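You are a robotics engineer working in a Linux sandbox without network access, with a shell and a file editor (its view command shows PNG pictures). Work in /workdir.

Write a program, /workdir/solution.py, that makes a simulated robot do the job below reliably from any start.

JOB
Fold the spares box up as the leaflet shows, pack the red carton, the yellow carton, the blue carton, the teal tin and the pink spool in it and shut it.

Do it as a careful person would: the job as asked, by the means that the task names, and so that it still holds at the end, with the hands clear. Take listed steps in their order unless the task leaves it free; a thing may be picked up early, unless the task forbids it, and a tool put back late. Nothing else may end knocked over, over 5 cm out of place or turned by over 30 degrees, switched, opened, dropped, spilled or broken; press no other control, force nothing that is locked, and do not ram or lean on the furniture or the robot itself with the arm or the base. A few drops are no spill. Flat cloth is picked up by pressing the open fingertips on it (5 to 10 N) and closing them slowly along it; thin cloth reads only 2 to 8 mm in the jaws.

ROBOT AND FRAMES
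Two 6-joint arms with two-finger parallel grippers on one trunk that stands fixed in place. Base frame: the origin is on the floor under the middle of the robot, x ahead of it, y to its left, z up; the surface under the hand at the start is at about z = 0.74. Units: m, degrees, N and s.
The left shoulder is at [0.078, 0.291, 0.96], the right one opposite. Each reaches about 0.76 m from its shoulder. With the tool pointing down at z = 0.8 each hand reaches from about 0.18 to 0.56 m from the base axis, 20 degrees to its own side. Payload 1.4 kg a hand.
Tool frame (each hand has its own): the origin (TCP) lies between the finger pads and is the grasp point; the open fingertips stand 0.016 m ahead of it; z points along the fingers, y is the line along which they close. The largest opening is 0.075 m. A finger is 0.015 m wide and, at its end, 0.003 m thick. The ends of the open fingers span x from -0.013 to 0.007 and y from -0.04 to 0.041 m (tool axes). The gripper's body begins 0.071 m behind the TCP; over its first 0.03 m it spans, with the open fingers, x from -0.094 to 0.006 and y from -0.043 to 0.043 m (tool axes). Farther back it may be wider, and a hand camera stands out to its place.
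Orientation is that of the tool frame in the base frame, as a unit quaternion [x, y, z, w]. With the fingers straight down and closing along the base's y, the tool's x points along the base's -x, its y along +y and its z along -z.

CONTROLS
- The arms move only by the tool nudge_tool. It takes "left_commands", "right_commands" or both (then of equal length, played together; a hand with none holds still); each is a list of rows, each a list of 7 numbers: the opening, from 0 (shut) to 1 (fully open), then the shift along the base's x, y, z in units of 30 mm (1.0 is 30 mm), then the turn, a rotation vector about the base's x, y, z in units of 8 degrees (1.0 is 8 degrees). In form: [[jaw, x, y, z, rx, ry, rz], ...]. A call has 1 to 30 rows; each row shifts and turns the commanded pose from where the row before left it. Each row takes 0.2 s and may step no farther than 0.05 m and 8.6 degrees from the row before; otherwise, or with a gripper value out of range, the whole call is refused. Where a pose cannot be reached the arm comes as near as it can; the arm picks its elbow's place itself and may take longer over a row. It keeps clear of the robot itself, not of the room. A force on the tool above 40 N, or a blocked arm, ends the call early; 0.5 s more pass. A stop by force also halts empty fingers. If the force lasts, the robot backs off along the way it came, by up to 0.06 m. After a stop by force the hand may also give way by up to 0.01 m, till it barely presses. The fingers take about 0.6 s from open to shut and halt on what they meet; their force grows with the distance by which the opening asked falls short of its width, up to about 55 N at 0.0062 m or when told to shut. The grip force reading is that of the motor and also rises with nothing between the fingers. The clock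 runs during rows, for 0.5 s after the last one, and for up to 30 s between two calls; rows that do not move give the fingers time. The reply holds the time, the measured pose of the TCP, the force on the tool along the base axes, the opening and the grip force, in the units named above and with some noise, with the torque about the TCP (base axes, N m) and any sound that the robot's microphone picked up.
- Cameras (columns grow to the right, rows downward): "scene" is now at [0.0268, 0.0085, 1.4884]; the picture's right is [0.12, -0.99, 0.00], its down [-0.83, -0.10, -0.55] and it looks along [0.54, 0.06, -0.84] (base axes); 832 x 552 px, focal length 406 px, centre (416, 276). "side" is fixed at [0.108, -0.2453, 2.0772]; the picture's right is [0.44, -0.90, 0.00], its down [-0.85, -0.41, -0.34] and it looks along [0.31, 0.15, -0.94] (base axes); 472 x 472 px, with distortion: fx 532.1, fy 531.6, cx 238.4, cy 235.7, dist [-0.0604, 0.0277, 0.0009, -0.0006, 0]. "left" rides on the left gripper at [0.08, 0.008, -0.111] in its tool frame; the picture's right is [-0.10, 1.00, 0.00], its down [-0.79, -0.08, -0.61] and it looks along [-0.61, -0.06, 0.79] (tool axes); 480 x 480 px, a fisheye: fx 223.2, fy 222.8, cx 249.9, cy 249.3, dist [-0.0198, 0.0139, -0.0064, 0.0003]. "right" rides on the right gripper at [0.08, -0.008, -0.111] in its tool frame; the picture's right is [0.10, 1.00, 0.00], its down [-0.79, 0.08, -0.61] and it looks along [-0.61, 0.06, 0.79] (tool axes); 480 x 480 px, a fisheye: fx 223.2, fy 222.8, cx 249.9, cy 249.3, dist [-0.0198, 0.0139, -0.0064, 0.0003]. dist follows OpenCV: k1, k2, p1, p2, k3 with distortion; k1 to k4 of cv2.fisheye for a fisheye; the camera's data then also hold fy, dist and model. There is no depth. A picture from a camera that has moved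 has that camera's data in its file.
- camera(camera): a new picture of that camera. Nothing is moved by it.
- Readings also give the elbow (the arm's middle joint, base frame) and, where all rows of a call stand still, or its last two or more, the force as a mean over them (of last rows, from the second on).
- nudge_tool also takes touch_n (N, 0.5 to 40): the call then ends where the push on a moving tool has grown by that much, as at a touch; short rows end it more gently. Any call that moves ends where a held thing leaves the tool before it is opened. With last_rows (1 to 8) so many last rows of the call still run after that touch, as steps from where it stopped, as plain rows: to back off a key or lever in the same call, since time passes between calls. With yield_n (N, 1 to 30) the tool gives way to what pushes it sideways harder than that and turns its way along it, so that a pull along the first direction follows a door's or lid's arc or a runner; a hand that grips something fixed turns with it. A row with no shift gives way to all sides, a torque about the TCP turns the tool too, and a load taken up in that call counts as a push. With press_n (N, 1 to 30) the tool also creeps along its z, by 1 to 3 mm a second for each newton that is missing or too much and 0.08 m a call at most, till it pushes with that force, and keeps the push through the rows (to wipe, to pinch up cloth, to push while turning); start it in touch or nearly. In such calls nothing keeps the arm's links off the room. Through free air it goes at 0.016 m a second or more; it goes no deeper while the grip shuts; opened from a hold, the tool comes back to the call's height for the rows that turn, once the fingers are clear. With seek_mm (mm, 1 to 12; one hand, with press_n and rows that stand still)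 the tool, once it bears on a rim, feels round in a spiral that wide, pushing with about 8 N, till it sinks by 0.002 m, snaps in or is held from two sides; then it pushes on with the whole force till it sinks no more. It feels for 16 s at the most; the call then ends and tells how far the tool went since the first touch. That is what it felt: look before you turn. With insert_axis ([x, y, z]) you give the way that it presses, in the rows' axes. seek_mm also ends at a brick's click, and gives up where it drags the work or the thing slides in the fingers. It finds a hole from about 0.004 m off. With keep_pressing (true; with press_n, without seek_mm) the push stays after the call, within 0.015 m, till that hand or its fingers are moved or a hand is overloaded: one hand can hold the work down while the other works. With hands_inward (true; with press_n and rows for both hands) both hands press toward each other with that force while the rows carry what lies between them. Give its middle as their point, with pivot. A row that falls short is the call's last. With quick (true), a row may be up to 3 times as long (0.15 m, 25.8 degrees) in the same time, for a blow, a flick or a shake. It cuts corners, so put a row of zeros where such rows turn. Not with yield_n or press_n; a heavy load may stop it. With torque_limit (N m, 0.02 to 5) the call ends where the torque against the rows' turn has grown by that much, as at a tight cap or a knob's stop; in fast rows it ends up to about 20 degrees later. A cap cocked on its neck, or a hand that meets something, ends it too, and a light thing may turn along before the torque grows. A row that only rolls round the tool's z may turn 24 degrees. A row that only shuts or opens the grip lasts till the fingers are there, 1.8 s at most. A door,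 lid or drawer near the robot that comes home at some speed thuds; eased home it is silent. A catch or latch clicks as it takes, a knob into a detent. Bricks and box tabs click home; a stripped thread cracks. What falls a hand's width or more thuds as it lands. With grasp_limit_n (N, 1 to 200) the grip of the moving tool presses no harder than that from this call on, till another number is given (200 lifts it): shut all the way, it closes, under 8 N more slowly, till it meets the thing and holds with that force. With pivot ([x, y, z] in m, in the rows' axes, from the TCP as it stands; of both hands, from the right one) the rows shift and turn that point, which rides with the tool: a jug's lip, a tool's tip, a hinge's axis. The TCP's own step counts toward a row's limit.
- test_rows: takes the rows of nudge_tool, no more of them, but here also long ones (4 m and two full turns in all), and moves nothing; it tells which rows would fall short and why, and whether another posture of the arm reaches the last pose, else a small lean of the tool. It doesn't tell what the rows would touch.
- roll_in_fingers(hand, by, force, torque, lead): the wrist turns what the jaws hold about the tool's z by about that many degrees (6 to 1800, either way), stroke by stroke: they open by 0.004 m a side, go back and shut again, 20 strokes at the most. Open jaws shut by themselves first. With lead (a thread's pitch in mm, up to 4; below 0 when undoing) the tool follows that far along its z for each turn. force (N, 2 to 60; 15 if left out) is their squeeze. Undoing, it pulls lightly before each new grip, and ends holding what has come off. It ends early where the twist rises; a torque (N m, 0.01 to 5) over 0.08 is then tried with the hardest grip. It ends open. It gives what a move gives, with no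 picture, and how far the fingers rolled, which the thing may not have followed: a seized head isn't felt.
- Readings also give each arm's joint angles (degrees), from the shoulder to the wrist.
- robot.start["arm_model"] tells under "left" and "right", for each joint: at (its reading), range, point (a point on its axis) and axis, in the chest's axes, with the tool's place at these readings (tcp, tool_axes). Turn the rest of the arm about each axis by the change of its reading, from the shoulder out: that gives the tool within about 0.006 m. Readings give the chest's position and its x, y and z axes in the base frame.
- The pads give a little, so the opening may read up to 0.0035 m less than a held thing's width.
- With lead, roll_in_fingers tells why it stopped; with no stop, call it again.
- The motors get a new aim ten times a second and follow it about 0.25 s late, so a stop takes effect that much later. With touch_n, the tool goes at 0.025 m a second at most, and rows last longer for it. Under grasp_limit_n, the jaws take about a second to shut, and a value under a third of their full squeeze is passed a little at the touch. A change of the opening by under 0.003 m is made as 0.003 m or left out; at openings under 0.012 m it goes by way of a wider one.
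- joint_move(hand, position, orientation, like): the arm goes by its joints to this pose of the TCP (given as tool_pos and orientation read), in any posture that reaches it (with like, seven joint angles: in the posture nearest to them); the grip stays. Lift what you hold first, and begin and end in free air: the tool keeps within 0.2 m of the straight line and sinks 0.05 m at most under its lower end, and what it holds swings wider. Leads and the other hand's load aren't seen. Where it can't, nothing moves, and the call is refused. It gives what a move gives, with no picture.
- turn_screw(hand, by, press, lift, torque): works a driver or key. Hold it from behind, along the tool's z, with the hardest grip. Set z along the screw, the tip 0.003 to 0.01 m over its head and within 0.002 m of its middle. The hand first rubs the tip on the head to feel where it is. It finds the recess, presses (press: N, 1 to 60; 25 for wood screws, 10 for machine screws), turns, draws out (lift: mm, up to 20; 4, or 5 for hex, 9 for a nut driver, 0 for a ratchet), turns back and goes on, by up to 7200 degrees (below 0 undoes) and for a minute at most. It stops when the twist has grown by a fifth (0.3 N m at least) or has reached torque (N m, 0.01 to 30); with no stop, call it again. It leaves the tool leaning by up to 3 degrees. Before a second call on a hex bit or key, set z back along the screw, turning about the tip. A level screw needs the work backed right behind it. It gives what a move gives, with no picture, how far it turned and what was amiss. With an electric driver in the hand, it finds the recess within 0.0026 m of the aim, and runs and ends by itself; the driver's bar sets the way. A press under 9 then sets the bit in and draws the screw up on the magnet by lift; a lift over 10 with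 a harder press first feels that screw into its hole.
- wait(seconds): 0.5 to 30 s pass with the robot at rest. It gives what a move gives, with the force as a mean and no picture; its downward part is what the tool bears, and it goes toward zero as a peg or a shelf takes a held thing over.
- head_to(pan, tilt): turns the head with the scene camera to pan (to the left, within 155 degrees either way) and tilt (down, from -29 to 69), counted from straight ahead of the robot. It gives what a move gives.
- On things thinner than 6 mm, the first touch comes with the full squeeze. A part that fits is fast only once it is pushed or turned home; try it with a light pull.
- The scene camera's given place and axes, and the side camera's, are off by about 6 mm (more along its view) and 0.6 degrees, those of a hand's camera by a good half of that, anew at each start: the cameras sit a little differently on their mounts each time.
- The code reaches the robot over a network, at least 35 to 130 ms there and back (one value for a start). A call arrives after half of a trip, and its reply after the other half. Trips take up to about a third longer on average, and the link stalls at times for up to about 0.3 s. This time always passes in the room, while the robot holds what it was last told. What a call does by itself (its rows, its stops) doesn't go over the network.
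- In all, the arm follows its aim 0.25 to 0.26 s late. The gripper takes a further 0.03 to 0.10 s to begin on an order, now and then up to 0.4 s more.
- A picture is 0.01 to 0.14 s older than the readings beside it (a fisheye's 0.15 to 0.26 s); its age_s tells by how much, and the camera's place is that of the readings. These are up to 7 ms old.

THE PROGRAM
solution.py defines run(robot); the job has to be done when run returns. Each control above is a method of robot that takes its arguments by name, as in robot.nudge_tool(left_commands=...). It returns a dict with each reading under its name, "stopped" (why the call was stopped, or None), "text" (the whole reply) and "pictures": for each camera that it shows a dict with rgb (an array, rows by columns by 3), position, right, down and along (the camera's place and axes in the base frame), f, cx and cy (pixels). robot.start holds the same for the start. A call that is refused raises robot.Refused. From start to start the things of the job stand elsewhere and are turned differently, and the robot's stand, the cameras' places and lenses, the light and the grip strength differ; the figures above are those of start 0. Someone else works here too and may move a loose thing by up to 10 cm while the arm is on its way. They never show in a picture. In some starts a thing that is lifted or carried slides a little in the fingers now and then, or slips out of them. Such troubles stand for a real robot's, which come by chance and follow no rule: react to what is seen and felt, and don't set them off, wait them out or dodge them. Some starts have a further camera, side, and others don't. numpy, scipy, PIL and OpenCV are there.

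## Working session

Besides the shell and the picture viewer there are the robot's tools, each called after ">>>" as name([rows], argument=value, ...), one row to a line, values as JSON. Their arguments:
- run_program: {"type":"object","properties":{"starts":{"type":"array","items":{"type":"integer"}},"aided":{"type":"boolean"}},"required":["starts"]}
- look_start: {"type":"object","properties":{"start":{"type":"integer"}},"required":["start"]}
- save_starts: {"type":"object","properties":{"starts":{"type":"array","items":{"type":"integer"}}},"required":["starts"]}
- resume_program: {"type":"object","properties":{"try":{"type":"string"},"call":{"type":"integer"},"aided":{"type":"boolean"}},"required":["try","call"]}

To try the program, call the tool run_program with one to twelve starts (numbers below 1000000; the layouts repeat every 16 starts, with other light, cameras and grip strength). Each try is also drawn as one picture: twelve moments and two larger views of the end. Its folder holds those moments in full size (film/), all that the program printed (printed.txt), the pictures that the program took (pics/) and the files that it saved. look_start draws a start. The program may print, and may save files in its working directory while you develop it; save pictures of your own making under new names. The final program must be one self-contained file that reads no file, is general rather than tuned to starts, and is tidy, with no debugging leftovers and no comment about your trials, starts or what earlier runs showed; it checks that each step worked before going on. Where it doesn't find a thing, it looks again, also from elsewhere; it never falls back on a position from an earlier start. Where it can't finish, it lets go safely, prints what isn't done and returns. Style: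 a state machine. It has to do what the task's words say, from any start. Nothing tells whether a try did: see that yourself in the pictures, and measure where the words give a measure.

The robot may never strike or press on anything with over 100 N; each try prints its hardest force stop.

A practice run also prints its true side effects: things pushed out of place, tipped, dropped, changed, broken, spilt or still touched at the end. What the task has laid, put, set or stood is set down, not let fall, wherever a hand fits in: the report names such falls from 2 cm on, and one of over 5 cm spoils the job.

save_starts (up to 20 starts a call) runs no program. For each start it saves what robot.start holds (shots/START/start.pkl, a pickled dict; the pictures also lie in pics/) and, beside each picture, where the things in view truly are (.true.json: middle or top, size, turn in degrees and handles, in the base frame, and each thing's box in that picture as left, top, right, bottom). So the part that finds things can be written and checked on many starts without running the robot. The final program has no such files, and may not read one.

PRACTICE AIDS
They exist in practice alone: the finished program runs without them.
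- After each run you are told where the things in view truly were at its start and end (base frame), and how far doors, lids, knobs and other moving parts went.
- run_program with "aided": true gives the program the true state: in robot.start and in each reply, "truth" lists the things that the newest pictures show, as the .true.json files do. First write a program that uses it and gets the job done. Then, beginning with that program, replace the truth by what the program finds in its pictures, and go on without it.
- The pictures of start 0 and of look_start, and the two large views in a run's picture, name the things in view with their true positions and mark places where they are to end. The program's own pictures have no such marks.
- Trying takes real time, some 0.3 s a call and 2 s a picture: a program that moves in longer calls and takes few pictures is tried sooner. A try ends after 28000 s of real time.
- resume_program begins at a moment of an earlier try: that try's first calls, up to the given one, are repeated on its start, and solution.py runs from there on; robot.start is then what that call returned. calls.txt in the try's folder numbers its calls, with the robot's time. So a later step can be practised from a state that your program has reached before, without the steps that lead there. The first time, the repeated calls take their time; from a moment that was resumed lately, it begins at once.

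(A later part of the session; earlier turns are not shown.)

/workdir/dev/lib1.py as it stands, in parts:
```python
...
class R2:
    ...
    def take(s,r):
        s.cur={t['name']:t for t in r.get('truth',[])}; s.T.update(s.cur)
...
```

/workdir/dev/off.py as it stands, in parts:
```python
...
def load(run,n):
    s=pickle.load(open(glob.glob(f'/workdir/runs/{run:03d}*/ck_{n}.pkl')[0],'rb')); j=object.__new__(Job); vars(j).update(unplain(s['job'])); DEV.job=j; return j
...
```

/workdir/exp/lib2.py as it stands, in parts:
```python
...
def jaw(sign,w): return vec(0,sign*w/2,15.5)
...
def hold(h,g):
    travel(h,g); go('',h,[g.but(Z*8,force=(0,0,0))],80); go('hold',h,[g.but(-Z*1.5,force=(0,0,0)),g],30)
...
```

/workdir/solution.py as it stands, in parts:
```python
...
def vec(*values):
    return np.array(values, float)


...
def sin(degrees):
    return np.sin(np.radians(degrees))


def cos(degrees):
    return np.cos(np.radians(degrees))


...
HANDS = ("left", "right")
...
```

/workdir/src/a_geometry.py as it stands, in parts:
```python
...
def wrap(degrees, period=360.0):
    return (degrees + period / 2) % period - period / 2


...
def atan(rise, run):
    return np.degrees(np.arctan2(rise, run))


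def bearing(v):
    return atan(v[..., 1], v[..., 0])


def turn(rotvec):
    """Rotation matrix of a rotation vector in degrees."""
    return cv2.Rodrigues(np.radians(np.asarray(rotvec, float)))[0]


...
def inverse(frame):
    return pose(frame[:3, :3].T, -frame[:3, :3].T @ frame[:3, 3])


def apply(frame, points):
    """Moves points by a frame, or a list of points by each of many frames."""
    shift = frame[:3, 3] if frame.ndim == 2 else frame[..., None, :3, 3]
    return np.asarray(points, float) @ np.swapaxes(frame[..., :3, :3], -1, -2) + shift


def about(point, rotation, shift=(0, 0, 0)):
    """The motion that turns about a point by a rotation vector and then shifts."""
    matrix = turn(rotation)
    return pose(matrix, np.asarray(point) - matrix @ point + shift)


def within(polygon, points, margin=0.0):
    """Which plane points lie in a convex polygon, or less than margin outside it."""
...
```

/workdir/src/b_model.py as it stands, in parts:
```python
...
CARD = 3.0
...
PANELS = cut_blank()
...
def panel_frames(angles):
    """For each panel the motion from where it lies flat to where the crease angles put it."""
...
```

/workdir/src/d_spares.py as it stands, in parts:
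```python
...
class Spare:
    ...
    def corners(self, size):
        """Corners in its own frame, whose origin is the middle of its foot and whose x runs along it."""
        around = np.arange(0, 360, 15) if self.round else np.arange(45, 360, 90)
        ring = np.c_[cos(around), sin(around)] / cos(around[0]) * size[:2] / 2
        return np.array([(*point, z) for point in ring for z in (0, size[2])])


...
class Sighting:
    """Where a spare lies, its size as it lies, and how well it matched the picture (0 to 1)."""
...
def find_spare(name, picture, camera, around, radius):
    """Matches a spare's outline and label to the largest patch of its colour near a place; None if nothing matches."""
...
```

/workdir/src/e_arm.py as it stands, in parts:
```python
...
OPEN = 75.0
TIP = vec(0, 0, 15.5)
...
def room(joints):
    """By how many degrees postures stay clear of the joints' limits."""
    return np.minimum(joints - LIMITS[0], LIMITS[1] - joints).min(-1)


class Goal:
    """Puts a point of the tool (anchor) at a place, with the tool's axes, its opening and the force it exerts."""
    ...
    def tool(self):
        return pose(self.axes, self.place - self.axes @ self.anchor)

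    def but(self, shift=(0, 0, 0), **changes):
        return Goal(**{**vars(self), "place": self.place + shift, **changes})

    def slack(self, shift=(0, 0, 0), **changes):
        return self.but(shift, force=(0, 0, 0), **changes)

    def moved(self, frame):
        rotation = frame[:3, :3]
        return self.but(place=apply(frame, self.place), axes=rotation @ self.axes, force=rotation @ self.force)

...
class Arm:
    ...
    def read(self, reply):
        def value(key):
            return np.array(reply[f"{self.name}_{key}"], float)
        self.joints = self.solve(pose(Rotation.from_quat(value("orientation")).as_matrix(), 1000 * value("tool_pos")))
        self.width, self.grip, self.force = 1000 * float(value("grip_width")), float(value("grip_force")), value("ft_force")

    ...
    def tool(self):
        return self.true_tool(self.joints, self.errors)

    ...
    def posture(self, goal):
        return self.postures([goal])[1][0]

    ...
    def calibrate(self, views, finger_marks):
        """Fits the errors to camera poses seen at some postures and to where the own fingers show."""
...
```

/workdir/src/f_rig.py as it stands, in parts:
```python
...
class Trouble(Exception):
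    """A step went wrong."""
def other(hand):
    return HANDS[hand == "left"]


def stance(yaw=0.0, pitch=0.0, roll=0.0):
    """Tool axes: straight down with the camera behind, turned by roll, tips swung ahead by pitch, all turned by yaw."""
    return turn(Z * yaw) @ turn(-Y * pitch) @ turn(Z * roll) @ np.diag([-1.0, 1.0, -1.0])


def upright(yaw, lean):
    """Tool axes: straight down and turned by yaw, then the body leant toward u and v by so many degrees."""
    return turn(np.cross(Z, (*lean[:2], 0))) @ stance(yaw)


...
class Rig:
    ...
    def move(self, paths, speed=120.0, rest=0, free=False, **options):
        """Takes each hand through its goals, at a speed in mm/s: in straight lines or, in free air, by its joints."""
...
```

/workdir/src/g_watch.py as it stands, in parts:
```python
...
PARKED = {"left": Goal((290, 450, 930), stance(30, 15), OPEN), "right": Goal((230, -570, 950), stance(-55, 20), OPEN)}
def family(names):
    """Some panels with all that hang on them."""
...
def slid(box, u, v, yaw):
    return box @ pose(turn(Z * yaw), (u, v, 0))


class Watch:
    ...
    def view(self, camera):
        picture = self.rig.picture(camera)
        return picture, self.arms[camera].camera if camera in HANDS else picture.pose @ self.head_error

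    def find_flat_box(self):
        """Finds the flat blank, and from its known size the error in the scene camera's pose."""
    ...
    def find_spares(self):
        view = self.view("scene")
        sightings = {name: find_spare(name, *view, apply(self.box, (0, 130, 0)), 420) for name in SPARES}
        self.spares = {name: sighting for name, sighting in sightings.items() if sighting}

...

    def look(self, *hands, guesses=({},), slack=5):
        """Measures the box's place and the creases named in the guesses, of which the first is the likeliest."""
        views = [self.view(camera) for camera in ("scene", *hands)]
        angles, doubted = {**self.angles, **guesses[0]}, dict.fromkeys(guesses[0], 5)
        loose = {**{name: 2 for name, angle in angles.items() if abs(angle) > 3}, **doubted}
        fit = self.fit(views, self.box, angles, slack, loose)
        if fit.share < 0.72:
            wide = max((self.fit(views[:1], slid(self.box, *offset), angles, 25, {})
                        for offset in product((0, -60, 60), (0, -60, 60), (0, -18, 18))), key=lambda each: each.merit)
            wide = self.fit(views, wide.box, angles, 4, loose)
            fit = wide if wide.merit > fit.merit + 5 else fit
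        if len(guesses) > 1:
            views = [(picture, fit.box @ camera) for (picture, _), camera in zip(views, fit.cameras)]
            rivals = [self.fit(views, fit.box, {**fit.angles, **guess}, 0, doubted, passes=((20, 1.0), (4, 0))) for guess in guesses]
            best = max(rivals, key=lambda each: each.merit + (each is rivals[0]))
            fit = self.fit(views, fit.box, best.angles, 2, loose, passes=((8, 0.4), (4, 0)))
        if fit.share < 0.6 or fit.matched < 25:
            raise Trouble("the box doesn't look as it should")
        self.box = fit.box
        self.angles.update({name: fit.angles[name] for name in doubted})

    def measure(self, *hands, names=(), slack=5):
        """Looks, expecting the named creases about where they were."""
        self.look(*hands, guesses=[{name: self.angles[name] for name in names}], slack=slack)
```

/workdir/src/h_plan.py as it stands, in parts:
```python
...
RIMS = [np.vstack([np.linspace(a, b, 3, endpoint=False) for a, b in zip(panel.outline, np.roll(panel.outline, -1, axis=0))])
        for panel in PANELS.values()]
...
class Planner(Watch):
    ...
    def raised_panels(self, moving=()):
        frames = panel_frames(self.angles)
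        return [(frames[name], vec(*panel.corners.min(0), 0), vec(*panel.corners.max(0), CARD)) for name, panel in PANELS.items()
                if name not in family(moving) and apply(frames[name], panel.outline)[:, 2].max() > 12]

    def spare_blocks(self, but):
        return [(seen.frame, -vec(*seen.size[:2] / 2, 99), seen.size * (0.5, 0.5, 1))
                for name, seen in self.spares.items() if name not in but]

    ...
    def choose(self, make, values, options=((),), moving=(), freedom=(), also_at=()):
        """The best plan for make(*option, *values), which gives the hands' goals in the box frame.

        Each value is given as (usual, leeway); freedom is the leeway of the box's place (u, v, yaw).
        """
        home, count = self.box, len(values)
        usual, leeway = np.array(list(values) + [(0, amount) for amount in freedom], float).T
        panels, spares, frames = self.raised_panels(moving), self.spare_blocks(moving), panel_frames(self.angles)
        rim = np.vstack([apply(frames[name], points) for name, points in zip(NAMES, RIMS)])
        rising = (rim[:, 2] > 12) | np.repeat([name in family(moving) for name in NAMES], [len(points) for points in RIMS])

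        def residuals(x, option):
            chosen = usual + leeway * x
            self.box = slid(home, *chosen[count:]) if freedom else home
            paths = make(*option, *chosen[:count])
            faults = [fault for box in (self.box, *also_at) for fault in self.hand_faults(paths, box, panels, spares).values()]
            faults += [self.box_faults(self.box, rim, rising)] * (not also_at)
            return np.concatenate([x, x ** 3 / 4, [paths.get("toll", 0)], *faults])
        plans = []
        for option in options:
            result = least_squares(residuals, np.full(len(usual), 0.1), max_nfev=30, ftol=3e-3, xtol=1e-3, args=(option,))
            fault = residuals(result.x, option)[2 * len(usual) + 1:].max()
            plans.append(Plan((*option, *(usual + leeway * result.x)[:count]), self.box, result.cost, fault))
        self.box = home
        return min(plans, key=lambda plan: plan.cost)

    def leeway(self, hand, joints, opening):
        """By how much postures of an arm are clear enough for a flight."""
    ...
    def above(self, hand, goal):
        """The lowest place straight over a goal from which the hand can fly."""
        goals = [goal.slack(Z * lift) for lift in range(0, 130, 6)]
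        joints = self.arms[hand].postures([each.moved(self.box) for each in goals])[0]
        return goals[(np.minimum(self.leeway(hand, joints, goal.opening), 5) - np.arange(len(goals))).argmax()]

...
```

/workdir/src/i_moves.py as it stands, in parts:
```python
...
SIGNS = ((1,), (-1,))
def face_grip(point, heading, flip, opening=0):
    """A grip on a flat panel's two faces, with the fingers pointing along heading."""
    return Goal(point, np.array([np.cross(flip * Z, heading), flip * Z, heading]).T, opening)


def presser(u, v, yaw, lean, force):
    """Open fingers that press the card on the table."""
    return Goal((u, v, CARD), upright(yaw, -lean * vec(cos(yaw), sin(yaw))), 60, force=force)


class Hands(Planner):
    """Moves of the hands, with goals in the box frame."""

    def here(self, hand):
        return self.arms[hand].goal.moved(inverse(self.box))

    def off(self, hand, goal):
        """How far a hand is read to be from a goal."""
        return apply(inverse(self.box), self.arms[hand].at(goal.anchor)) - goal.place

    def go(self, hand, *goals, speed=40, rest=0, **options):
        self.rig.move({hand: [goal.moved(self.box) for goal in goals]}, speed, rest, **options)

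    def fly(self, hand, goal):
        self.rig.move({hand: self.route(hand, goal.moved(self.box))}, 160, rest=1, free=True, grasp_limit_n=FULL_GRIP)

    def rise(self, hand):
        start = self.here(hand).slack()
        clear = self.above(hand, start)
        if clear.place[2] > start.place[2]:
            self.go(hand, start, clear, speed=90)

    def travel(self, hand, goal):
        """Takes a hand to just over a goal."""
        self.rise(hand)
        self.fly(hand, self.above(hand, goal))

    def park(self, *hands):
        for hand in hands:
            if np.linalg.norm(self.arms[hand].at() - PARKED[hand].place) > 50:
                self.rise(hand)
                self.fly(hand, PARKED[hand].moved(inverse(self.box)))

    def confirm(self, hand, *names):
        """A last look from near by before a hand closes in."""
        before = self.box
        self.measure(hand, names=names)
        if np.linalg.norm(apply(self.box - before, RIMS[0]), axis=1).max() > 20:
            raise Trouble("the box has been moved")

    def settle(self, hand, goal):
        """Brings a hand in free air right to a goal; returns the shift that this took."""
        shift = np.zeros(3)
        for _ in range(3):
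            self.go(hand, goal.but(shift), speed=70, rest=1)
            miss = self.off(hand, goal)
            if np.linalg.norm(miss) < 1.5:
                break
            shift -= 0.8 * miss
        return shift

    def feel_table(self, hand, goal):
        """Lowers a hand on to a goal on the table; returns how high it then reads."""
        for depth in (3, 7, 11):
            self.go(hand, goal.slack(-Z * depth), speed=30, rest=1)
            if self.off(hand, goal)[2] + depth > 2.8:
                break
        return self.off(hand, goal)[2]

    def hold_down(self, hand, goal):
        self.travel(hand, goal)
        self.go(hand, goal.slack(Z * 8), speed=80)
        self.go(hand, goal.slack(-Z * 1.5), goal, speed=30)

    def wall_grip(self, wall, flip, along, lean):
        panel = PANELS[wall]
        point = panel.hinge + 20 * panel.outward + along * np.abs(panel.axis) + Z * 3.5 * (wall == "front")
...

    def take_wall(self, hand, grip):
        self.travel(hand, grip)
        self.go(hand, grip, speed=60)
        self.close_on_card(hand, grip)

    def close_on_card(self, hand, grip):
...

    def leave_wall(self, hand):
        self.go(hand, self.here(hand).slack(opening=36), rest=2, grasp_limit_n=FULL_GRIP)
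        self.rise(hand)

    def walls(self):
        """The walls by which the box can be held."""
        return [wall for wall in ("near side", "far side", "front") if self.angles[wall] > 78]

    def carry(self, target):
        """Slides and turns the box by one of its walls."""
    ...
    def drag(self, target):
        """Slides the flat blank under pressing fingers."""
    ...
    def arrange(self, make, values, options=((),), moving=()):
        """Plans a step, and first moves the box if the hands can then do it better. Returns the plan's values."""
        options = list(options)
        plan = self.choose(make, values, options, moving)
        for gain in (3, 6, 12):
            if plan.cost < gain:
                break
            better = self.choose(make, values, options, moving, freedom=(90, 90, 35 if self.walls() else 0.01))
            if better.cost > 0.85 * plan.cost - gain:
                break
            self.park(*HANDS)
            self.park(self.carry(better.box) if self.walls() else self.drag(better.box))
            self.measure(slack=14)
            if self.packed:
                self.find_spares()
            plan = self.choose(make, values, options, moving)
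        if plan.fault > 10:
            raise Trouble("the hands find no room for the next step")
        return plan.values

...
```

```bash
cd /workdir && cat lg; cut -c1-210 runs/059*/log.txt | head -40; echo ....; cut -c1-200 runs/067*/log.txt | head -14; echo ....; cut -c1-200 runs/069*/log.txt; grep -n "def survey" -A14 src_old2/*.py | cut -c1-200
```

```text
#!/bin/bash
n=$(ls /workdir/runs | tail -1 | cut -c1-3); for d in /workdir/runs/${1:-$n}*; do echo "== $(basename $d)"; cat $d/log.txt; done
  plan raising 9.7 () [35 0] {'lcard': 4.4}
331 tip L[-101.8   61.8   24.3] F[0 0 0] w2.2 g36 BW=-2 FW=89 IW=90 BEf=86 Sf=90 BEn=86 Sn=90 WT=89 box[388 -112 14] -11 tilt9
336 50 R[  -0.1 -248.5  180.9] F[1 -2 0] w40.6 g0 BW=24 FW=89 IW=90 L=29 Fl=2 BEn=86 Sn=90 WT=89 box[389 -108 0] -10
337 90 R[ -1.  -93.8 239.3] F[1 -2 0] w40.6 g0 BW=63 FW=89 IW=90 L=30 Fl=2 BEn=88 Sn=90 WT=89 box[389 -108 0] -10
338 135 R[ -2.1 -24.7 225.7] F[-1 -1 -1] w40.6 g0 BW=81 FW=89 IW=90 L=30 Fl=2 BEn=89 Sn=90 WT=89 box[389 -108 0] -10
BW=81 FW=89 IW=90 L=30 Fl=2 BEn=89 Sn=90 WT=89 box[389 -108 0] -10
  look 3 96 0.76 [1 1 7 -1 0 -1] BW 30(30) L 11(12)
CHECKPOINT 342 l1 t=823
  plan bending 0.0 (1,) [17 399 -105 -13] {}
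344 carry L[-108.    50.6   17.7] F[-2 -1 5] w2.2 g37 BW=29 FW=89 IW=90 FEf=90 Sf=90 L=12 Fl=1 BEn=86 Sn=91 WT=89 box[385 -111 0] -14
  look 5 57 0.66 [-3 -1 2 0 0 0] BW 30(29) L 11(12) Fl -1(1)
350 grip R[   0.8 -281.   154.6] F[0 0 0] w2.3 g34 BW=30 FW=89 IW=90 L=12 Fl=2 BEn=86 Sn=91 WT=89 box[386 -111 0] -14
351 at R[   1.5 -181.6  223.5] F[-1 -1 -2] w2.3 g34 BW=55 FW=89 IW=90 L=18 Fl=1 BEn=88 Sn=90 WT=89 box[388 -111 0] -14
352 at R[ -3.4 -67.6 223.9] F[-2 -1 2] w2.3 g34 BW=60 FW=89 IW=90 L=47 Fl=4 BEn=88 Sn=90 WT=89 box[388 -111 0] -14
BW=60 FW=89 IW=90 L=47 Fl=4 BEn=88 Sn=90 WT=89 box[388 -111 0] -14
  look 9 103 0.68 [1 3 -9 0 0 0] BW 28(28) L 17(18) Fl 6(1)
CHECKPOINT 359 l2 t=856
  plan bending 2.6 (1,) [15 374 -143 -3] {}
360 carry L[-104.    60.7   17.8] F[0 2 7] w2.2 g37 BW=28 FW=89 IW=90 BEf=86 Sf=90 L=18 Fl=1 BEn=86 Sn=90 WT=89 box[369 -137 0] -3
  look 11 65 0.64 [1 5 10 -1 0 -1] BW 27(28) L 18(18) Wn 0(0)
366 grip R[-133.  -225.1  119.5] F[0 -1 2] w2.3 g34 BW=27 FW=89 IW=90 L=19 Fl=1 BEn=86 Wn=1 Sn=90 WT=89 box[369 -137 0] -3
368 at R[ -83.8 -205.8  138.2] F[-2 -1 0] w2.3 g34 BW=28 FW=89 IW=90 L=18 Fl=-34 BEn=86 Wn=118 Sn=90 WT=89 box[369 -137 0] -2
369 at R[ -81.  -216.9  127.7] F[-3 0 0] w6.7 g34 BW=25 FW=89 IW=90 L=18 Fl=-29 BEn=86 Wn=135 Sn=89 WT=89 box[371 -139 0] -4
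BW=25 FW=89 IW=90 L=18 Fl=-29 BEn=86 FEn=90 Wn=135 Sn=89 WT=89 box[371 -139 0] -4
  look 15 98 0.73 [-1 4 -1 0 0 -1] BW 28(29) L 13(13) Wn 74(76)
  route right 2 0 0
CHECKPOINT 376 w1 t=893
  plan bending 4.0 (1,) [20 450 -118 -43] {'rjoint': 1.7}
377 carry L[-118.8   42.2   17.5] F[-4 -1 6] w2.2 g37 BW=29 FW=89 IW=90 BEf=86 Sf=90 L=13 Fl=-16 BEn=87 Sn=91 WT=89 box[423 -119 0] -43
  look 17 43 0.43 [-1 -1 -2 0 0 0] BW 29(29) L 10(13) Wf -2(0)
383 grip R[ 124.7 -231.9  111.1] F[-2 1 -1] w2.0 g34 BW=28 FW=89 IW=90 BEf=86 L=15 Fl=-16 BEn=87 Sn=91 WT=89 box[423 -118 0] -43
385 at R[  72.2 -213.9  128.6] F[0 0 1] w2.2 g35 BW=21 FW=89 IW=90 BEf=86 Wf=114 L=21 Fl=-16 BEn=86 Sn=91 WT=89 box[424 -118 0] -43
386 at R[  60.1 -224.   113.9] F[-2 -1 1] w2.2 g34 BW=19 FW=89 IW=90 Wf=153 L=22 Fl=-16 BEn=86 Wn=76 Sn=91 WT=89 box[427 -118 0] -42
BW=19 FW=89 IW=90 Wf=153 L=22 Fl=-16 BEn=86 Wn=76 Sn=91 WT=89 box[427 -118 0] -42
  look 21 59 0.60 [1 -12 -1 0 0 1] BW 27(23) L 15(19) Wf 80(81)
CHECKPOINT 393 w2 t=933
....
  look 1 79 0.70 [0 3 9 0 0 -1] 
522 grip L[-6.3 84.5 29.5] F[0 0 0] w9.0 g35 BW=18 FW=90 IW=91 BEf=86 Sf=90 L=17 Fl=74 BEn=86 Sn=90 WT=89 box[397 -102 0] -5
  route right 0 -12 -15
525 90 R[  -1.8 -103.9  198.6] F[-2 -2 -1] w0.0 g39 BW=62 FW=90 IW=91 Wf=90 Sf=90 L=34 Fl=74 Wn=89 Sn=90 WT=89 box[397 -102 0] -5
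526 105 R[ -0.7 -58.9 175.5] F[0 -2 1] w0.0 g39 BW=73 FW=90 IW=91 Wf=90 Sf=90 L=39 Fl=74 Wn=89 Sn=90 WT=89 box[397 -102 0] -5
528 off L[ -5.5 143.   98.1] F[2 0 1] w0.0 g25 BW=73 FW=89 IW=91 BEf=88 Wf=90 L=39 Fl=74 Wn=89 WT=88 box[397 -102 0] -5
529 120 R[  0.6 -38.7 146.7] F[0 0 1] w40.1 g0 BW=80 FW=89 IW=91 BEf=89 Wf=90 L=45 Fl=74 Wn=89 WT=88 box[397 -102 0] -5
530 130 R[ -0.8 -34.6 120.1] F[0 0 2] w70.2 g1 BW=89 FW=89 IW=91 BEf=90 Wf=90 L=45 BEn=90 Wn=89 WT=88 box[397 -102 0] -5
531 142 R[ -1.3 -37.9  94.4] F[0 0 2] w73.3 g0 BW=90 FW=89 IW=91 BEf=90 Wf=90 L=55 Fl=74 BEn=90 WT=88 box[397 -102 0] -5
532 157 R[ -2.1 -43.3  72.1] F[-2 1 3] w73.3 g0 BW=90 FW=89 IW=91 BEf=90 Wf=90 L=70 Fl=73 BEn=90 WT=88 box[397 -102 0] -5
BW=90 FW=89 IW=91 BEf=90 Wf=90 L=70 Fl=73 BEn=90 WT=88 box[397 -102 0] -5
CHECKPOINT 535 c1 t=1239
536 cup R[ -3.  -47.7  67.2] F[0 -2 2] w56.4 g0 BW=90 FW=89 IW=91 BEf=90 Wf=90 L=73 Fl=73 BEn=90 WT=88 box[397 -101 0] -5
537 s R[ -3.2 -48.1  70.5] F[1 -1 0] w56.3 g0 BW=90 FW=89 IW=91 BEf=90 Wf=90 L=70 Fl=73 BEn=90 WT=88 box[397 -101 0] -5
....
536 cup R[ -3.5 -45.7  70.2] F[1 -1 1] w56.3 g0 BW=90 FW=89 IW=91 Wf=90 Sf=90 L=70 Fl=73 BEn=90 Wn=89 Sn=90 WT=88 box[397 -99 0] -5
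538 t L[-5.5 84.5 87.4] F[-1 1 0] w28.3 g1 BW=90 FW=89 IW=91 Wf=90 Sf=90 L=72 Fl=75 BEn=90 Wn=89 Sn=90 WT=88 box[397 -99 0] -5
539 s L[-3.7 88.1 79.8] F[-1 0 2] w28.3 g0 BW=90 FW=89 IW=91 Wf=90 Sf=90 L=74 Fl=74 BEn=90 Wn=89 Sn=90 WT=88 box[397 -99 0] -5
540 s L[ 2.3 90.1 83.4] F[-1 0 1] w28.3 g0 BW=90 FW=89 IW=91 Wf=90 Sf=90 L=73 Fl=74 BEn=90 Wn=89 Sn=90 WT=88 box[397 -99 0] -5
541 fold L[-2.  69.  77.7] F[-1 4 1] w28.4 g1 BW=86 FW=89 IW=91 Wf=90 Sf=90 L=79 Fl=108 BEn=89 Wn=89 Sn=90 WT=88 box[397 -99 0] -5
543 82 L[-2.2 70.3 59.9] F[1 2 2] w28.1 g2 BW=87 FW=89 IW=91 Wf=90 Sf=90 L=85 Fl=112 BEn=89 FEn=90 Wn=89 Sn=90 WT=88 box[396 -100 0] -5
545 r R[ -2.1 -47.6  59.1] F[-1 -4 5] w56.5 g2 BW=87 FW=89 IW=91 Wf=90 Sf=90 L=84 Fl=112 BEn=89 FEn=90 Wn=89 Sn=90 WT=88 box[396 -100 0] -5
546 off L[ -5.6 101.4  89.9] F[0 -1 -1] w27.7 g0 BW=87 FW=89 IW=91 Wf=90 Sf=90 L=85 Fl=92 BEn=89 FEn=90 Wn=89 Sn=90 WT=88 box[396 -99 0] -5
548 90 R[ -1.9 -46.8  49.8] F[0 -2 6] w56.8 g2 BW=90 FW=89 IW=91 Wf=90 Sf=90 L=92 Fl=88 BEn=90 Wn=89 Sn=90 WT=88 box[396 -99 0] -5
550  BW=87 FW=89 IW=91 Wf=90 Sf=90 L=91 Fl=89 BEn=89 Wn=89 Sn=90 WT=88 box[397 -97 0] -5
BW=87 FW=89 IW=91 Wf=90 Sf=90 L=91 Fl=89 BEn=89 Wn=89 Sn=90 WT=88 box[397 -97 0] -5
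CHECKPOINT 553 c2 t=1272
src_old2/g_job.py:14:    def survey(self):
src_old2/g_job.py-15-        self.rig.move(PARKED, 150, free=True)
src_old2/g_job.py-16-        self.rig.face((430, -200, TABLE_Z))
src_old2/g_job.py-17-        picture = self.rig.picture("scene")
src_old2/g_job.py-18-        box = find_blank(picture)
src_old2/g_job.py-19-
src_old2/g_job.py-20-        def placed(x):
src_old2/g_job.py-21-            return box @ about((0, -80, 0), Z * x[0], (x[1], x[2], 0))
src_old2/g_job.py-22-        fit = Fit([picture], lambda x: ([inverse(placed(x)) @ picture.pose @ pose(turn(x[3:6]), x[6:])], {}),
src_old2/g_job.py-23-                  [1.5, 8, 8, 0.4, 0.4, 0.4, 3, 3, 6])
src_old2/g_job.py-24-        self.box, self.head_error = placed(fit.x), pose(turn(fit.x[3:6]), fit.x[6:])
src_old2/g_job.py-25-
src_old2/g_job.py-26-    def viewpoints(self, hand, count):
src_old2/g_job.py-27-        """Well spread poses from which a hand's camera sees the flat blank."""
src_old2/g_job.py-28-        arm, random, found = self.arms[hand], np.random.default_rng(0), []
```

```bash
cd /workdir && cat dev/off.py dev/vis.py dev/mont.py; ls runs/069_start11 shots/0; python3 -c "
import pickle
T=pickle.load(open('shots/0/T.pkl','rb'));print(type(T)); 
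for k,v in (T.items() if isinstance(T,dict) else enumerate(T)):
    if 'now' not in v: print(k,v)
"; df -h /workdir | tail -1
```

```text
# offline: load solution.py's definitions and a checkpoint
import os,glob,pickle,time
os.makedirs('/tmp/off',exist_ok=True); os.chdir('/tmp/off')
exec(compile(open('/workdir/solution.py').read(),'solution.py','exec'))
def log(*a): print(*a)
def load(run,n):
    s=pickle.load(open(glob.glob(f'/workdir/runs/{run:03d}*/ck_{n}.pkl')[0],'rb')); j=object.__new__(Job); vars(j).update(unplain(s['job'])); DEV.job=j; return j
def rfile(run,f,s='*'): return pickle.load(open(glob.glob(f'/workdir/runs/{run:03d}_start{s}/{f}.pkl')[0],'rb'))
def scatter(x,y,ylim,W=260,H=170):
    im=np.full((H,W,3),255,np.uint8); lo,hi=min(x.min(),0),max(x.max(),0)
    fx=lambda v:int(8+(W-16)*(v-lo)/(hi-lo+1e-9)); fy=lambda v:int(H/2-v/ylim*H/2)
    cv2.rectangle(im,(0,0),(W-1,H-1),(0,0,0)); cv2.line(im,(fx(0),0),(fx(0),H),(180,180,180))
    for v in (-1,0,1): cv2.line(im,(0,fy(v)),(W,fy(v)),(200,200,200))
    for a,b in zip(x,y): cv2.circle(im,(fx(a),fy(b)),2,(200,0,0),-1)
    cv2.putText(im,'%.0f..%.0f'%(lo,hi),(3,12),0,.4,(0,0,0)); return im
def grid(ims,n): cv2.imwrite('/tmp/a.png',np.vstack([np.hstack(ims[i:i+n]) for i in range(0,len(ims),n)]))
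def overlay(p,cam,angles,S=1.6,crop=None,color=(0,255,0)):
    """cam: pose in box frame"""
    im=cv2.resize(p.rgb,None,fx=S,fy=S,interpolation=cv2.INTER_CUBIC); im=(255*(im/255.)**0.8).astype(np.uint8)
    fr=panel_frames(angles); v=inverse(cam)
    for n,P in PANELS.items():
        face=3 if apply(inverse(fr[n]),cam[:3,3])[2]>1.5 else 0
        for a,b in zip(P.corners,np.roll(P.corners,-1,0)):
            pts=np.linspace(a,b,int(np.linalg.norm(a-b)/8)+2); pts=apply(fr[n],np.c_[pts,np.full(len(pts),face)])
            pts=pts[~hidden(fr,cam[:3,3],pts)]
            for q in ((p.pixels(apply(v,pts))+.5)*S-.5): cv2.circle(im,tuple((q*16).astype(int).tolist()),12,color,-1,cv2.LINE_AA,4)
    if p.fisheye: return np.ascontiguousarray(im[::-1,::-1,::-1][int(110*S):])
    c=(p.pixels(apply(v,vec(0,-60,40)))*S).astype(int); im=np.pad(im,((900,900),(900,900),(0,0)))
    return np.ascontiguousarray(im[c[1]+900-296:c[1]+900+296,c[0]+900-384:c[0]+900+384,::-1])
def tangles(o): return {TN[n[11:]]:t['now'] for n,t in o['T'].items() if 'now' in t}
def hidden(frames, eye, points):
    """Which points some panel hides from the eye."""
    result = np.zeros(len(points), bool)
    for name, panel in PANELS.items():
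        back = inverse(frames[name])
        start, ends = apply(back, eye) - Z * CARD / 2, apply(back, points) - Z * CARD / 2
        beyond = ends[:, 2] * np.sign(start[2]) < -CARD
        share = start[2] / np.where(beyond, start[2] - ends[:, 2], 1)
        result |= beyond & within(panel.corners, (start + share[:, None] * (ends - start))[:, :2], 2.0)
    return result


import glob,pickle,time
for f in sorted(glob.glob('/workdir/src/[a-e]_*.py')): exec(compile(open(f).read(),f,'exec'))
from PIL import Image
np.set_printoptions(precision=1,suppress=True,linewidth=200)
def runout(n,s='*'): return pickle.load(open(glob.glob('/workdir/runs/%03d_start%s/out.pkl'%(n,s))[0],'rb'))
def toolpose(L,h): return pose(Rotation.from_quat(L[h+'_orientation']).as_matrix(),1000*np.array(L[h+'_tool_pos']))
def drawfit(fit,k=0,S=2,crop=None):
    e=fit.evidence[k]; p=e.picture; o=sum(len(x.index) for x in fit.evidence[:k])
    im=cv2.resize(p.rgb,None,fx=S,fy=S,interpolation=cv2.INTER_CUBIC); im=(255*(im/255.)**0.8).astype(np.uint8)
    m,hf,_,_=place_strokes(fit.angles,e.face); v=inverse(fit.cameras[k])
    for j,i in enumerate(e.index):
        a,b=((p.pixels(apply(v,np.array([m[i]-.4*hf[i],m[i]+.4*hf[i]])))+.5)*S-.5)*16
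        cv2.line(im,tuple(a.astype(int)),tuple(b.astype(int)),(0,255,0) if fit.hits[o+j] else (255,0,0) if e.clear[j,len(e.offsets)//2] else (0,0,255),1,cv2.LINE_AA,4)
    if p.fisheye: return np.ascontiguousarray(im[::-1,::-1][int(100*S):])
    c=(p.pixels(apply(v,vec(0,-60,20)))*S).astype(int); im=np.pad(im,((600,600),(600,600),(0,0)))
    return im[c[1]+600-int(190*S):c[1]+600+int(190*S),c[0]+600-int(240*S):c[0]+600+int(240*S)]
def sheet(ims,n,f='/tmp/a.png'):
    ims=[cv2.resize(i,ims[0].shape[1::-1]) for i in ims]
    while len(ims)%n: ims.append(ims[0]*0)
    Image.fromarray(np.vstack([np.hstack(ims[i:i+n]) for i in range(0,len(ims),n)])).save(f)
# usage: mont.py [rNNN] [sSIZE] [indices into the run's shots]
import sys,glob,numpy as np,cv2
sys.path.insert(0,'/workdir/dev')
from cam import *
a=sys.argv[1:]
run=sorted(glob.glob('/workdir/runs/*'))[-1]
if a and a[0].startswith('r'): run=glob.glob('/workdir/runs/%03d*'%int(a.pop(0)[1:]))[0]
S=400
if a and a[0].startswith('s'): S=int(a.pop(0)[1:])
out=pickle.load(open(run+'/out.pkl','rb'))
ims=[];ctr=[0.44,-0.16,0.76]
for i in (map(int,a) if a else range(len(out))):
    r=out[i]; (f,c),=r['pictures'].items(); im=c['rgb']
    for t in r.get('truth',[]):
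        if t['name']=='spares box': ctr=np.array(t['centre'])+[0,0,.04]
    if f in('scene','side'):
        p=proj(c,ctr); h=0.25*c['f']/np.linalg.norm(np.array(ctr)-c['position']); k=2*h/S
        im=cv2.warpAffine(im,np.array([[k,0,p[0]-h],[0,k,p[1]-h]]),(S,S),flags=cv2.INTER_CUBIC|cv2.WARP_INVERSE_MAP)
    else: im=cv2.resize(np.ascontiguousarray(im[::-1,::-1][80:,30:430]),(S,S),interpolation=cv2.INTER_CUBIC)
    im=(255*(im/255.)**0.8).astype(np.uint8)
    cv2.putText(im,f'{i} {f}',(3,14),0,0.5,(0,255,255),1); ims.append(im)
n=min(len(ims),1600//S)
while len(ims)%n: ims.append(ims[0]*0)
Image.fromarray(np.vstack([np.hstack(ims[i:i+n]) for i in range(0,len(ims),n)])).save('/tmp/a.png')
runs/069_start11:
calls.pkl
calls.txt
ck_553.pkl
film
film.png
log.txt
out.pkl
pics
printed.txt
solution.py
trace.pkl

shots/0:
T.pkl
pics
start.pkl
<class 'dict'>
spares box {'name': 'spares box', 'centre': [0.514, -0.141, 0.741], 'size': [0.203, 0.183, 0.003], 'yaw': 178.0, 'tilt': 0, 'foot_top_z': [0.74, 0.743], 'box': [96, 234, 168, 304]}
red carton {'name': 'red carton', 'centre': [0.42, 0.109, 0.751], 'size': [0.066, 0.044, 0.022], 'yaw': -93.0, 'tilt': 0, 'foot_top_z': [0.74, 0.762], 'box': [208, 215, 246, 244]}
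spares box inside {'name': 'spares box inside', 'top': [0.514, -0.143, 0.743], 'size': [0.176, 0.146], 'yaw': 178.0}
yellow carton {'name': 'yellow carton', 'centre': [0.506, 0.129, 0.751], 'size': [0.052, 0.04, 0.022], 'yaw': -91.0, 'tilt': 0, 'foot_top_z': [0.74, 0.762], 'box': [232, 252, 258, 275]}
blue carton {'name': 'blue carton', 'centre': [0.632, 0.176, 0.751], 'size': [0.062, 0.042, 0.022], 'yaw': -105.0, 'tilt': 0, 'foot_top_z': [0.74, 0.762], 'box': [258, 290, 286, 311]}
teal tin {'name': 'teal tin', 'centre': [0.469, 0.219, 0.751], 'size': [0.042, 0.042, 0.022], 'yaw': -87.0, 'tilt': 0, 'foot_top_z': [0.74, 0.762], 'box': [276, 234, 298, 257]}
pink spool {'name': 'pink spool', 'centre': [0.538, 0.212, 0.748], 'size': [0.054, 0.054, 0.016], 'yaw': -97.0, 'tilt': 0, 'foot_top_z': [0.74, 0.756], 'box': [272, 258, 296, 282]}
/dev/vda        252G  3.4G   78G   5% /
```

```bash
cd /workdir && python3 - <<'EOF'
import re
p='src/g_watch.py'; s=open(p).read()
s=s.replace('''    def look(self, *hands, guesses=({},), slack=5):
        """Measures the box's place and the creases named in the guesses, of which the first is the likeliest."""
        views = [self.view(camera) for camera in ("scene", *hands)]
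''','''    def look(self, hand_views=(), guesses=({},), slack=5):
        """Measures the box's place and the creases named in the guesses, of which the first is the likeliest."""
        views = [self.view("scene"), *hand_views]
''')
s=s[:s.index('    def measure(self')].rstrip()+'\n\n\n'
open(p,'w').write(s)

p='src/i_moves.py'; s=open(p).read()
s=s.replace('''    """Moves of the hands, with goals in the box frame."""
''','''    """Moves of the hands, with goals in the box frame."""

    def __init__(self, robot):
        super().__init__(robot)
        self.guesses = [{}]
''')
s=s.replace('''        self.measure(hand, names=names)
''','''        self.look([self.view(hand)], [{name: self.angles[name] for name in names}])
''')
s=s.replace('''    def settle(self, hand, goal):''','''    def expect(self, outcome, *mishaps):
        """Notes how some creases may stand after the next move: as meant, anywhere short of that, or as after a mishap."""
        count = 2 + int(max(abs(angle - self.angles[name]) for name, angle in outcome.items()) / 22)
        self.guesses = [{name: angle + share * (self.angles[name] - angle) for name, angle in outcome.items()}
                        for share in np.linspace(0, 1, count)] + [{**outcome, **mishap} for mishap in mishaps]

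    def review(self, *hands, slack=5):
        """Takes both hands away and sees what a move has done; a hand that is named has a look on its way."""
        views = []
        for hand in hands:
            self.rise(hand)
            self.park(other(hand))
            views.append(self.view(hand))
        self.park(*HANDS)
        self.look(views, self.guesses, slack)
        self.guesses = [{}]

    def settle(self, hand, goal):''')
s=s.replace('''        self.travel(hand, goal)
        self.go(hand, goal.slack(Z * 8), speed=80)''','''        self.travel(hand, goal)
        self.confirm(hand)
        self.go(hand, goal.slack(Z * 8), speed=80)''')
s=s.replace('''        self.travel(hand, grip)
        self.go(hand, grip, speed=60)''','''        over = self.travel(hand, grip)
        self.confirm(hand)
        self.go(hand, over, grip, speed=60)''')
s=s.replace('''        """Takes a hand to just over a goal."""
        self.rise(hand)
        self.fly(hand, self.above(hand, goal))''','''        """Takes a hand to just over a goal, and returns that place."""
        self.rise(hand)
        self.fly(hand, self.above(hand, goal))
        return self.here(hand)''')
s=s.replace('''            self.park(*HANDS)
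            self.park(self.carry(better.box) if self.walls() else self.drag(better.box))
            self.measure(slack=14)
''','''            self.review(self.carry(better.box) if self.walls() else self.drag(better.box), slack=14)
''')
open(p,'w').write(s)

p='src/h_plan.py'; s=open(p).read()
s=s.replace('''        panels, spares, frames = self.raised_panels(moving), self.spare_blocks(moving), panel_frames(self.angles)
''','''        panels, frames = self.raised_panels(moving), panel_frames(self.angles)
        spares = self.spare_blocks([*moving, *self.packed] if freedom or also_at else moving)
''')
open(p,'w').write(s)
EOF
cat > src/j_tray.py <<'EOF'
# ---------------------------------------------------------------- folding the tray

WALL, FRONT_STRIP = 49.0, 102.5
SIDE_STANDS = {"near side": (10, (50, 35)), "far side": (-20, (-50, 5))}  # where to lift along the side, and where to hold
EARS = {"far back ear": (0, 120), "near back ear": (0, 120), "far front ear": (-50, 170), "near front ear": (50, 170)}
ROLLED = {"front": 90, "top": 89, "inner": 91}


def set_after(peak):
    """The angle to which a crease springs back from a peak."""
    return 0.62 * (min(peak, 161) - 15.5)


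def pincher(panel, inset, sign, lean, along, tilt, width, press=22, pull=0, squeeze=0):
    """One fingertip presses the card inside a panel's crease; the other is a width away, toward the panel's edge."""
    axes = turn(panel.axis * tilt) @ upright(wrap(bearing(-sign * panel.outward) - 90), lean * panel.axis)
    place = panel.hinge + along * panel.axis - (inset + 2.7) * panel.outward + Z * (1.5 + 6 * abs(sin(lean)))
    return Goal(place, axes, width - squeeze, jaw(sign, width + 5.4), -Z * press - panel.outward * pull)


class Lifter:
    """A sloping finger under a panel's edge; called with an angle, it gives the goal that holds the panel there."""

    def __init__(self, name, rest, sign, along, slope, lean):
        panel = PANELS[name]
        self.out, self.rest, self.sign, self.slope = panel.outward, rest, sign, slope
        self.crease = panel.hinge + np.abs(panel.axis) * along
        self.axes = turn(-panel.axis * slope) @ upright(wrap(bearing(sign * self.out) - 90), lean * panel.axis)

    def ray(self, angle):
        return self.out * cos(angle) + Z * sin(angle)

    def underside(self, angle, radius):
        return self.crease + radius * self.ray(angle) - CARD / 2 * self.ray(angle + 90)

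    @property
    def start(self):
        return self(self.rest).slack(9 * self.out)


class SideLifter(Lifter):
    LEVER = 0.72 * WALL

    def __call__(self, angle):
        place, edge = self.underside(angle, self.LEVER), self.underside(angle, WALL)
        if angle < 90 - self.slope:
            height = min(self.LEVER, WALL * sin(angle) - min(WALL * sin(self.rest) - 1, 10))
            place = edge - self.ray(self.slope) * (edge[2] - height) / cos(self.slope)
        wedge = -self.out * np.interp(self.rest, (25, 60), (9, 5.5)) + Z * np.interp(angle - self.rest, (0, 10, 38), (0, 4, 1))
        push = self.ray(angle + 90) * np.interp(angle, (135, 145, 165), (7, 14, 25))
        return Goal(place, self.axes, 45, jaw(self.sign, 45), wedge + (push - wedge) * np.interp(angle, (55, 90), (0, 1)))


class FrontLifter(Lifter):
    def __call__(self, angle):
        overlap = np.interp(angle, (50, 80), (min(10, FRONT_STRIP * sin(self.rest)), 14))
        place = self.underside(angle, FRONT_STRIP) - overlap * self.ray(max(angle, 90 - self.slope))
        wedge = -self.out * np.interp(angle, (15, 45, 80), (6, 3, 0))
        push = self.ray(angle + 90) * np.interp(angle - self.rest, (0, 15), (0, 2.4))
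        return Goal(place, self.axes, 30, jaw(self.sign, 30), wedge + push)


def ear_grip(name, side, ear, flip, pitch, opening=0):
    """A grip from above on the faces of an ear, at some angles of the ear and its side."""
    panel = PANELS[name]
    out = PANELS[panel.parent].outward
    grip = face_grip(panel.hinge, turn(Z * pitch) @ -out, flip, opening)
    lever, depth = (45, 17) if grip.axes[:, 0] @ panel.outward > 0 else (34, 24)
    return grip.but(out * (149.5 - depth) + panel.outward * lever).moved(panel_frames({panel.parent: side, name: ear})[name])


def rolling_goals(angles, sign, along, slope, lean):
    """A finger pushes the front wall upright, tips the inner wall over and goes down inside, the other one outside."""
    axes, begun = turn(-X * slope) @ upright(90 - 90 * sign, -lean * X), angles["top"] + angles["inner"]

    def pushing(front, curl):
        top = min(90, angles["top"] + 0.6 * (curl - begun))
        inner = panel_frames({"front": front, "top": top, "inner": curl - top})["inner"]
        place = apply(inner, (along, 175.5, 0)) if front + curl >= 90 else apply(inner, (along, 194, 0)) - 18.5 * Z
        width = 44 if curl < 90 or front < 85 else min(44, 95 - place[1])
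        force = inner[:3, 2] * np.interp(curl - begun, (0, 10, 25), (0, 4, 10))
        force[1] = -3 if curl > 90 else min(force[1], -3 * (curl > begun))
        return Goal(place, axes, width, jaw(-sign, width + np.interp(curl, (80, 100), (5.4, 0))), force)
    over = [pushing(angles["front"], begun)] + [pushing(front, begun + 10) for front in np.linspace(angles["front"], 88, 7)[3:]]
    over += [pushing(90, max(curl, begun + 10)) for curl in (40, 55, 70, 85, 100)]
    down = [Goal((along, 93 - width, height), axes, width, jaw(-sign, width), (0, -3, -press))
            for height, width, press in ((30, 37, 6), (14, 34, 6), (12, 22, 4), (11, 12, 3), (10, 10, 2))]
    return over, down


class Tray(Hands):
    """The leaflet's folds up to the locked front wall."""

    def pinch(self, name, length, inset, tilt):
        """Bends a flat panel up a little by a grip between its edge and the card behind its crease.

        Returns how far the hand had tilted when it last had the edge.
        """
        panel, arm, rest = PANELS[name], self.arms["right"], max(0, self.angles[name])
        span = inset + length * cos(rest) + 1.5 * sin(rest)
        level = -atan(CARD, span) - 0.7 if rest < 12 else 0

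        def make(*values):
            goals = [pincher(panel, inset, *values, level, OPEN), pincher(panel, inset, *values, tilt, 35)]
            return {"right": goals, "on table": [goals[0].place + span * panel.outward]}
        values = self.arrange(make, [(0, 9), (0, 10)], SIGNS, [name])

        def at(*state, **more):
            return pincher(panel, inset, *values, *state, **more)
        start = at(level, span + 12).slack(-5 * panel.outward)
        ready = start.but(Z * (9 + length * sin(rest)))
        self.travel("right", start)
        self.go("right", ready, speed=70, rest=2)
        self.confirm("right")
        shift = self.settle("right", ready) * (1, 1, 0) - 1.5 * Z
        self.go("right", start.but(shift), at(level, span).slack(shift), at(level, span), speed=30)
        self.go("right", at(level, span, pull=2, squeeze=8), rest=6, grasp_limit_n=12)
        held = 0
        for angle in [*range(4, tilt - 3, 7), tilt]:
            self.go("right", at(angle, arm.width - 1, pull=3, squeeze=7), grasp_limit_n=13 + angle / 70)
            if arm.grip < 2.5:
                break
            held = angle
        self.go("right", at(0.6 * angle, OPEN, press=16), speed=50, rest=1, grasp_limit_n=FULL_GRIP)
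        self.go("right", at(0.4 * angle, OPEN).slack(), at(0, OPEN).slack(Z * 70), speed=70, rest=1)
        return held

    def heave(self, hand, lifter, holder, peak):
        """Pushes a panel over to a peak angle and lets it spring back, while the other hand holds the card down."""
        start = lifter.start
        self.hold_down(other(hand), holder)
        self.travel(hand, start)
        self.go(hand, start.but(Z * 15), speed=60, rest=2)
        self.confirm(hand)
        self.go(hand, start.but(Z * 15), start.but(Z * 6))
        level = Z * (self.feel_table(hand, start.but(-Z * start.place[2])) if start.place[2] < 5 else 0)

        def at(angle, effort=1.0):
            goal = lifter(angle)
            return goal.but(level * np.interp(angle, (60, 120), (1, 0.5)), force=effort * goal.force)
        self.go(hand, start.but(level), at(lifter.rest, 0), at(lifter.rest), rest=1)
        self.go(hand, *map(at, np.arange(peak, lifter.rest + 4, -8)[::-1]), speed=35, rest=2)
        self.go(hand, *map(at, np.linspace(peak, set_after(peak) - 15, 6), (0.8, 0.6, 0.4, 0.2, 0, 0)), speed=60)

    def start_side(self, name):
        self.expect({name: 9})
        held = self.pinch(name, WALL, 8, 25)
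        self.review("right")
        return held > 15 or self.angles[name] > 5

    def sweep_side(self, name):
        rest, (along, hold), peak = max(self.angles[name], 5), SIDE_STANDS[name], 166

        def both(sign, aside, slope, lean, u, v, *posture):
            lifter = SideLifter(name, rest, sign, along + aside, slope, lean)
            return lifter, presser(hold[0] + u, hold[1] + aside + v, *posture, 4 * lifter.out - 22 * Z)

        def make(*values):
            lifter, holder = both(*values)
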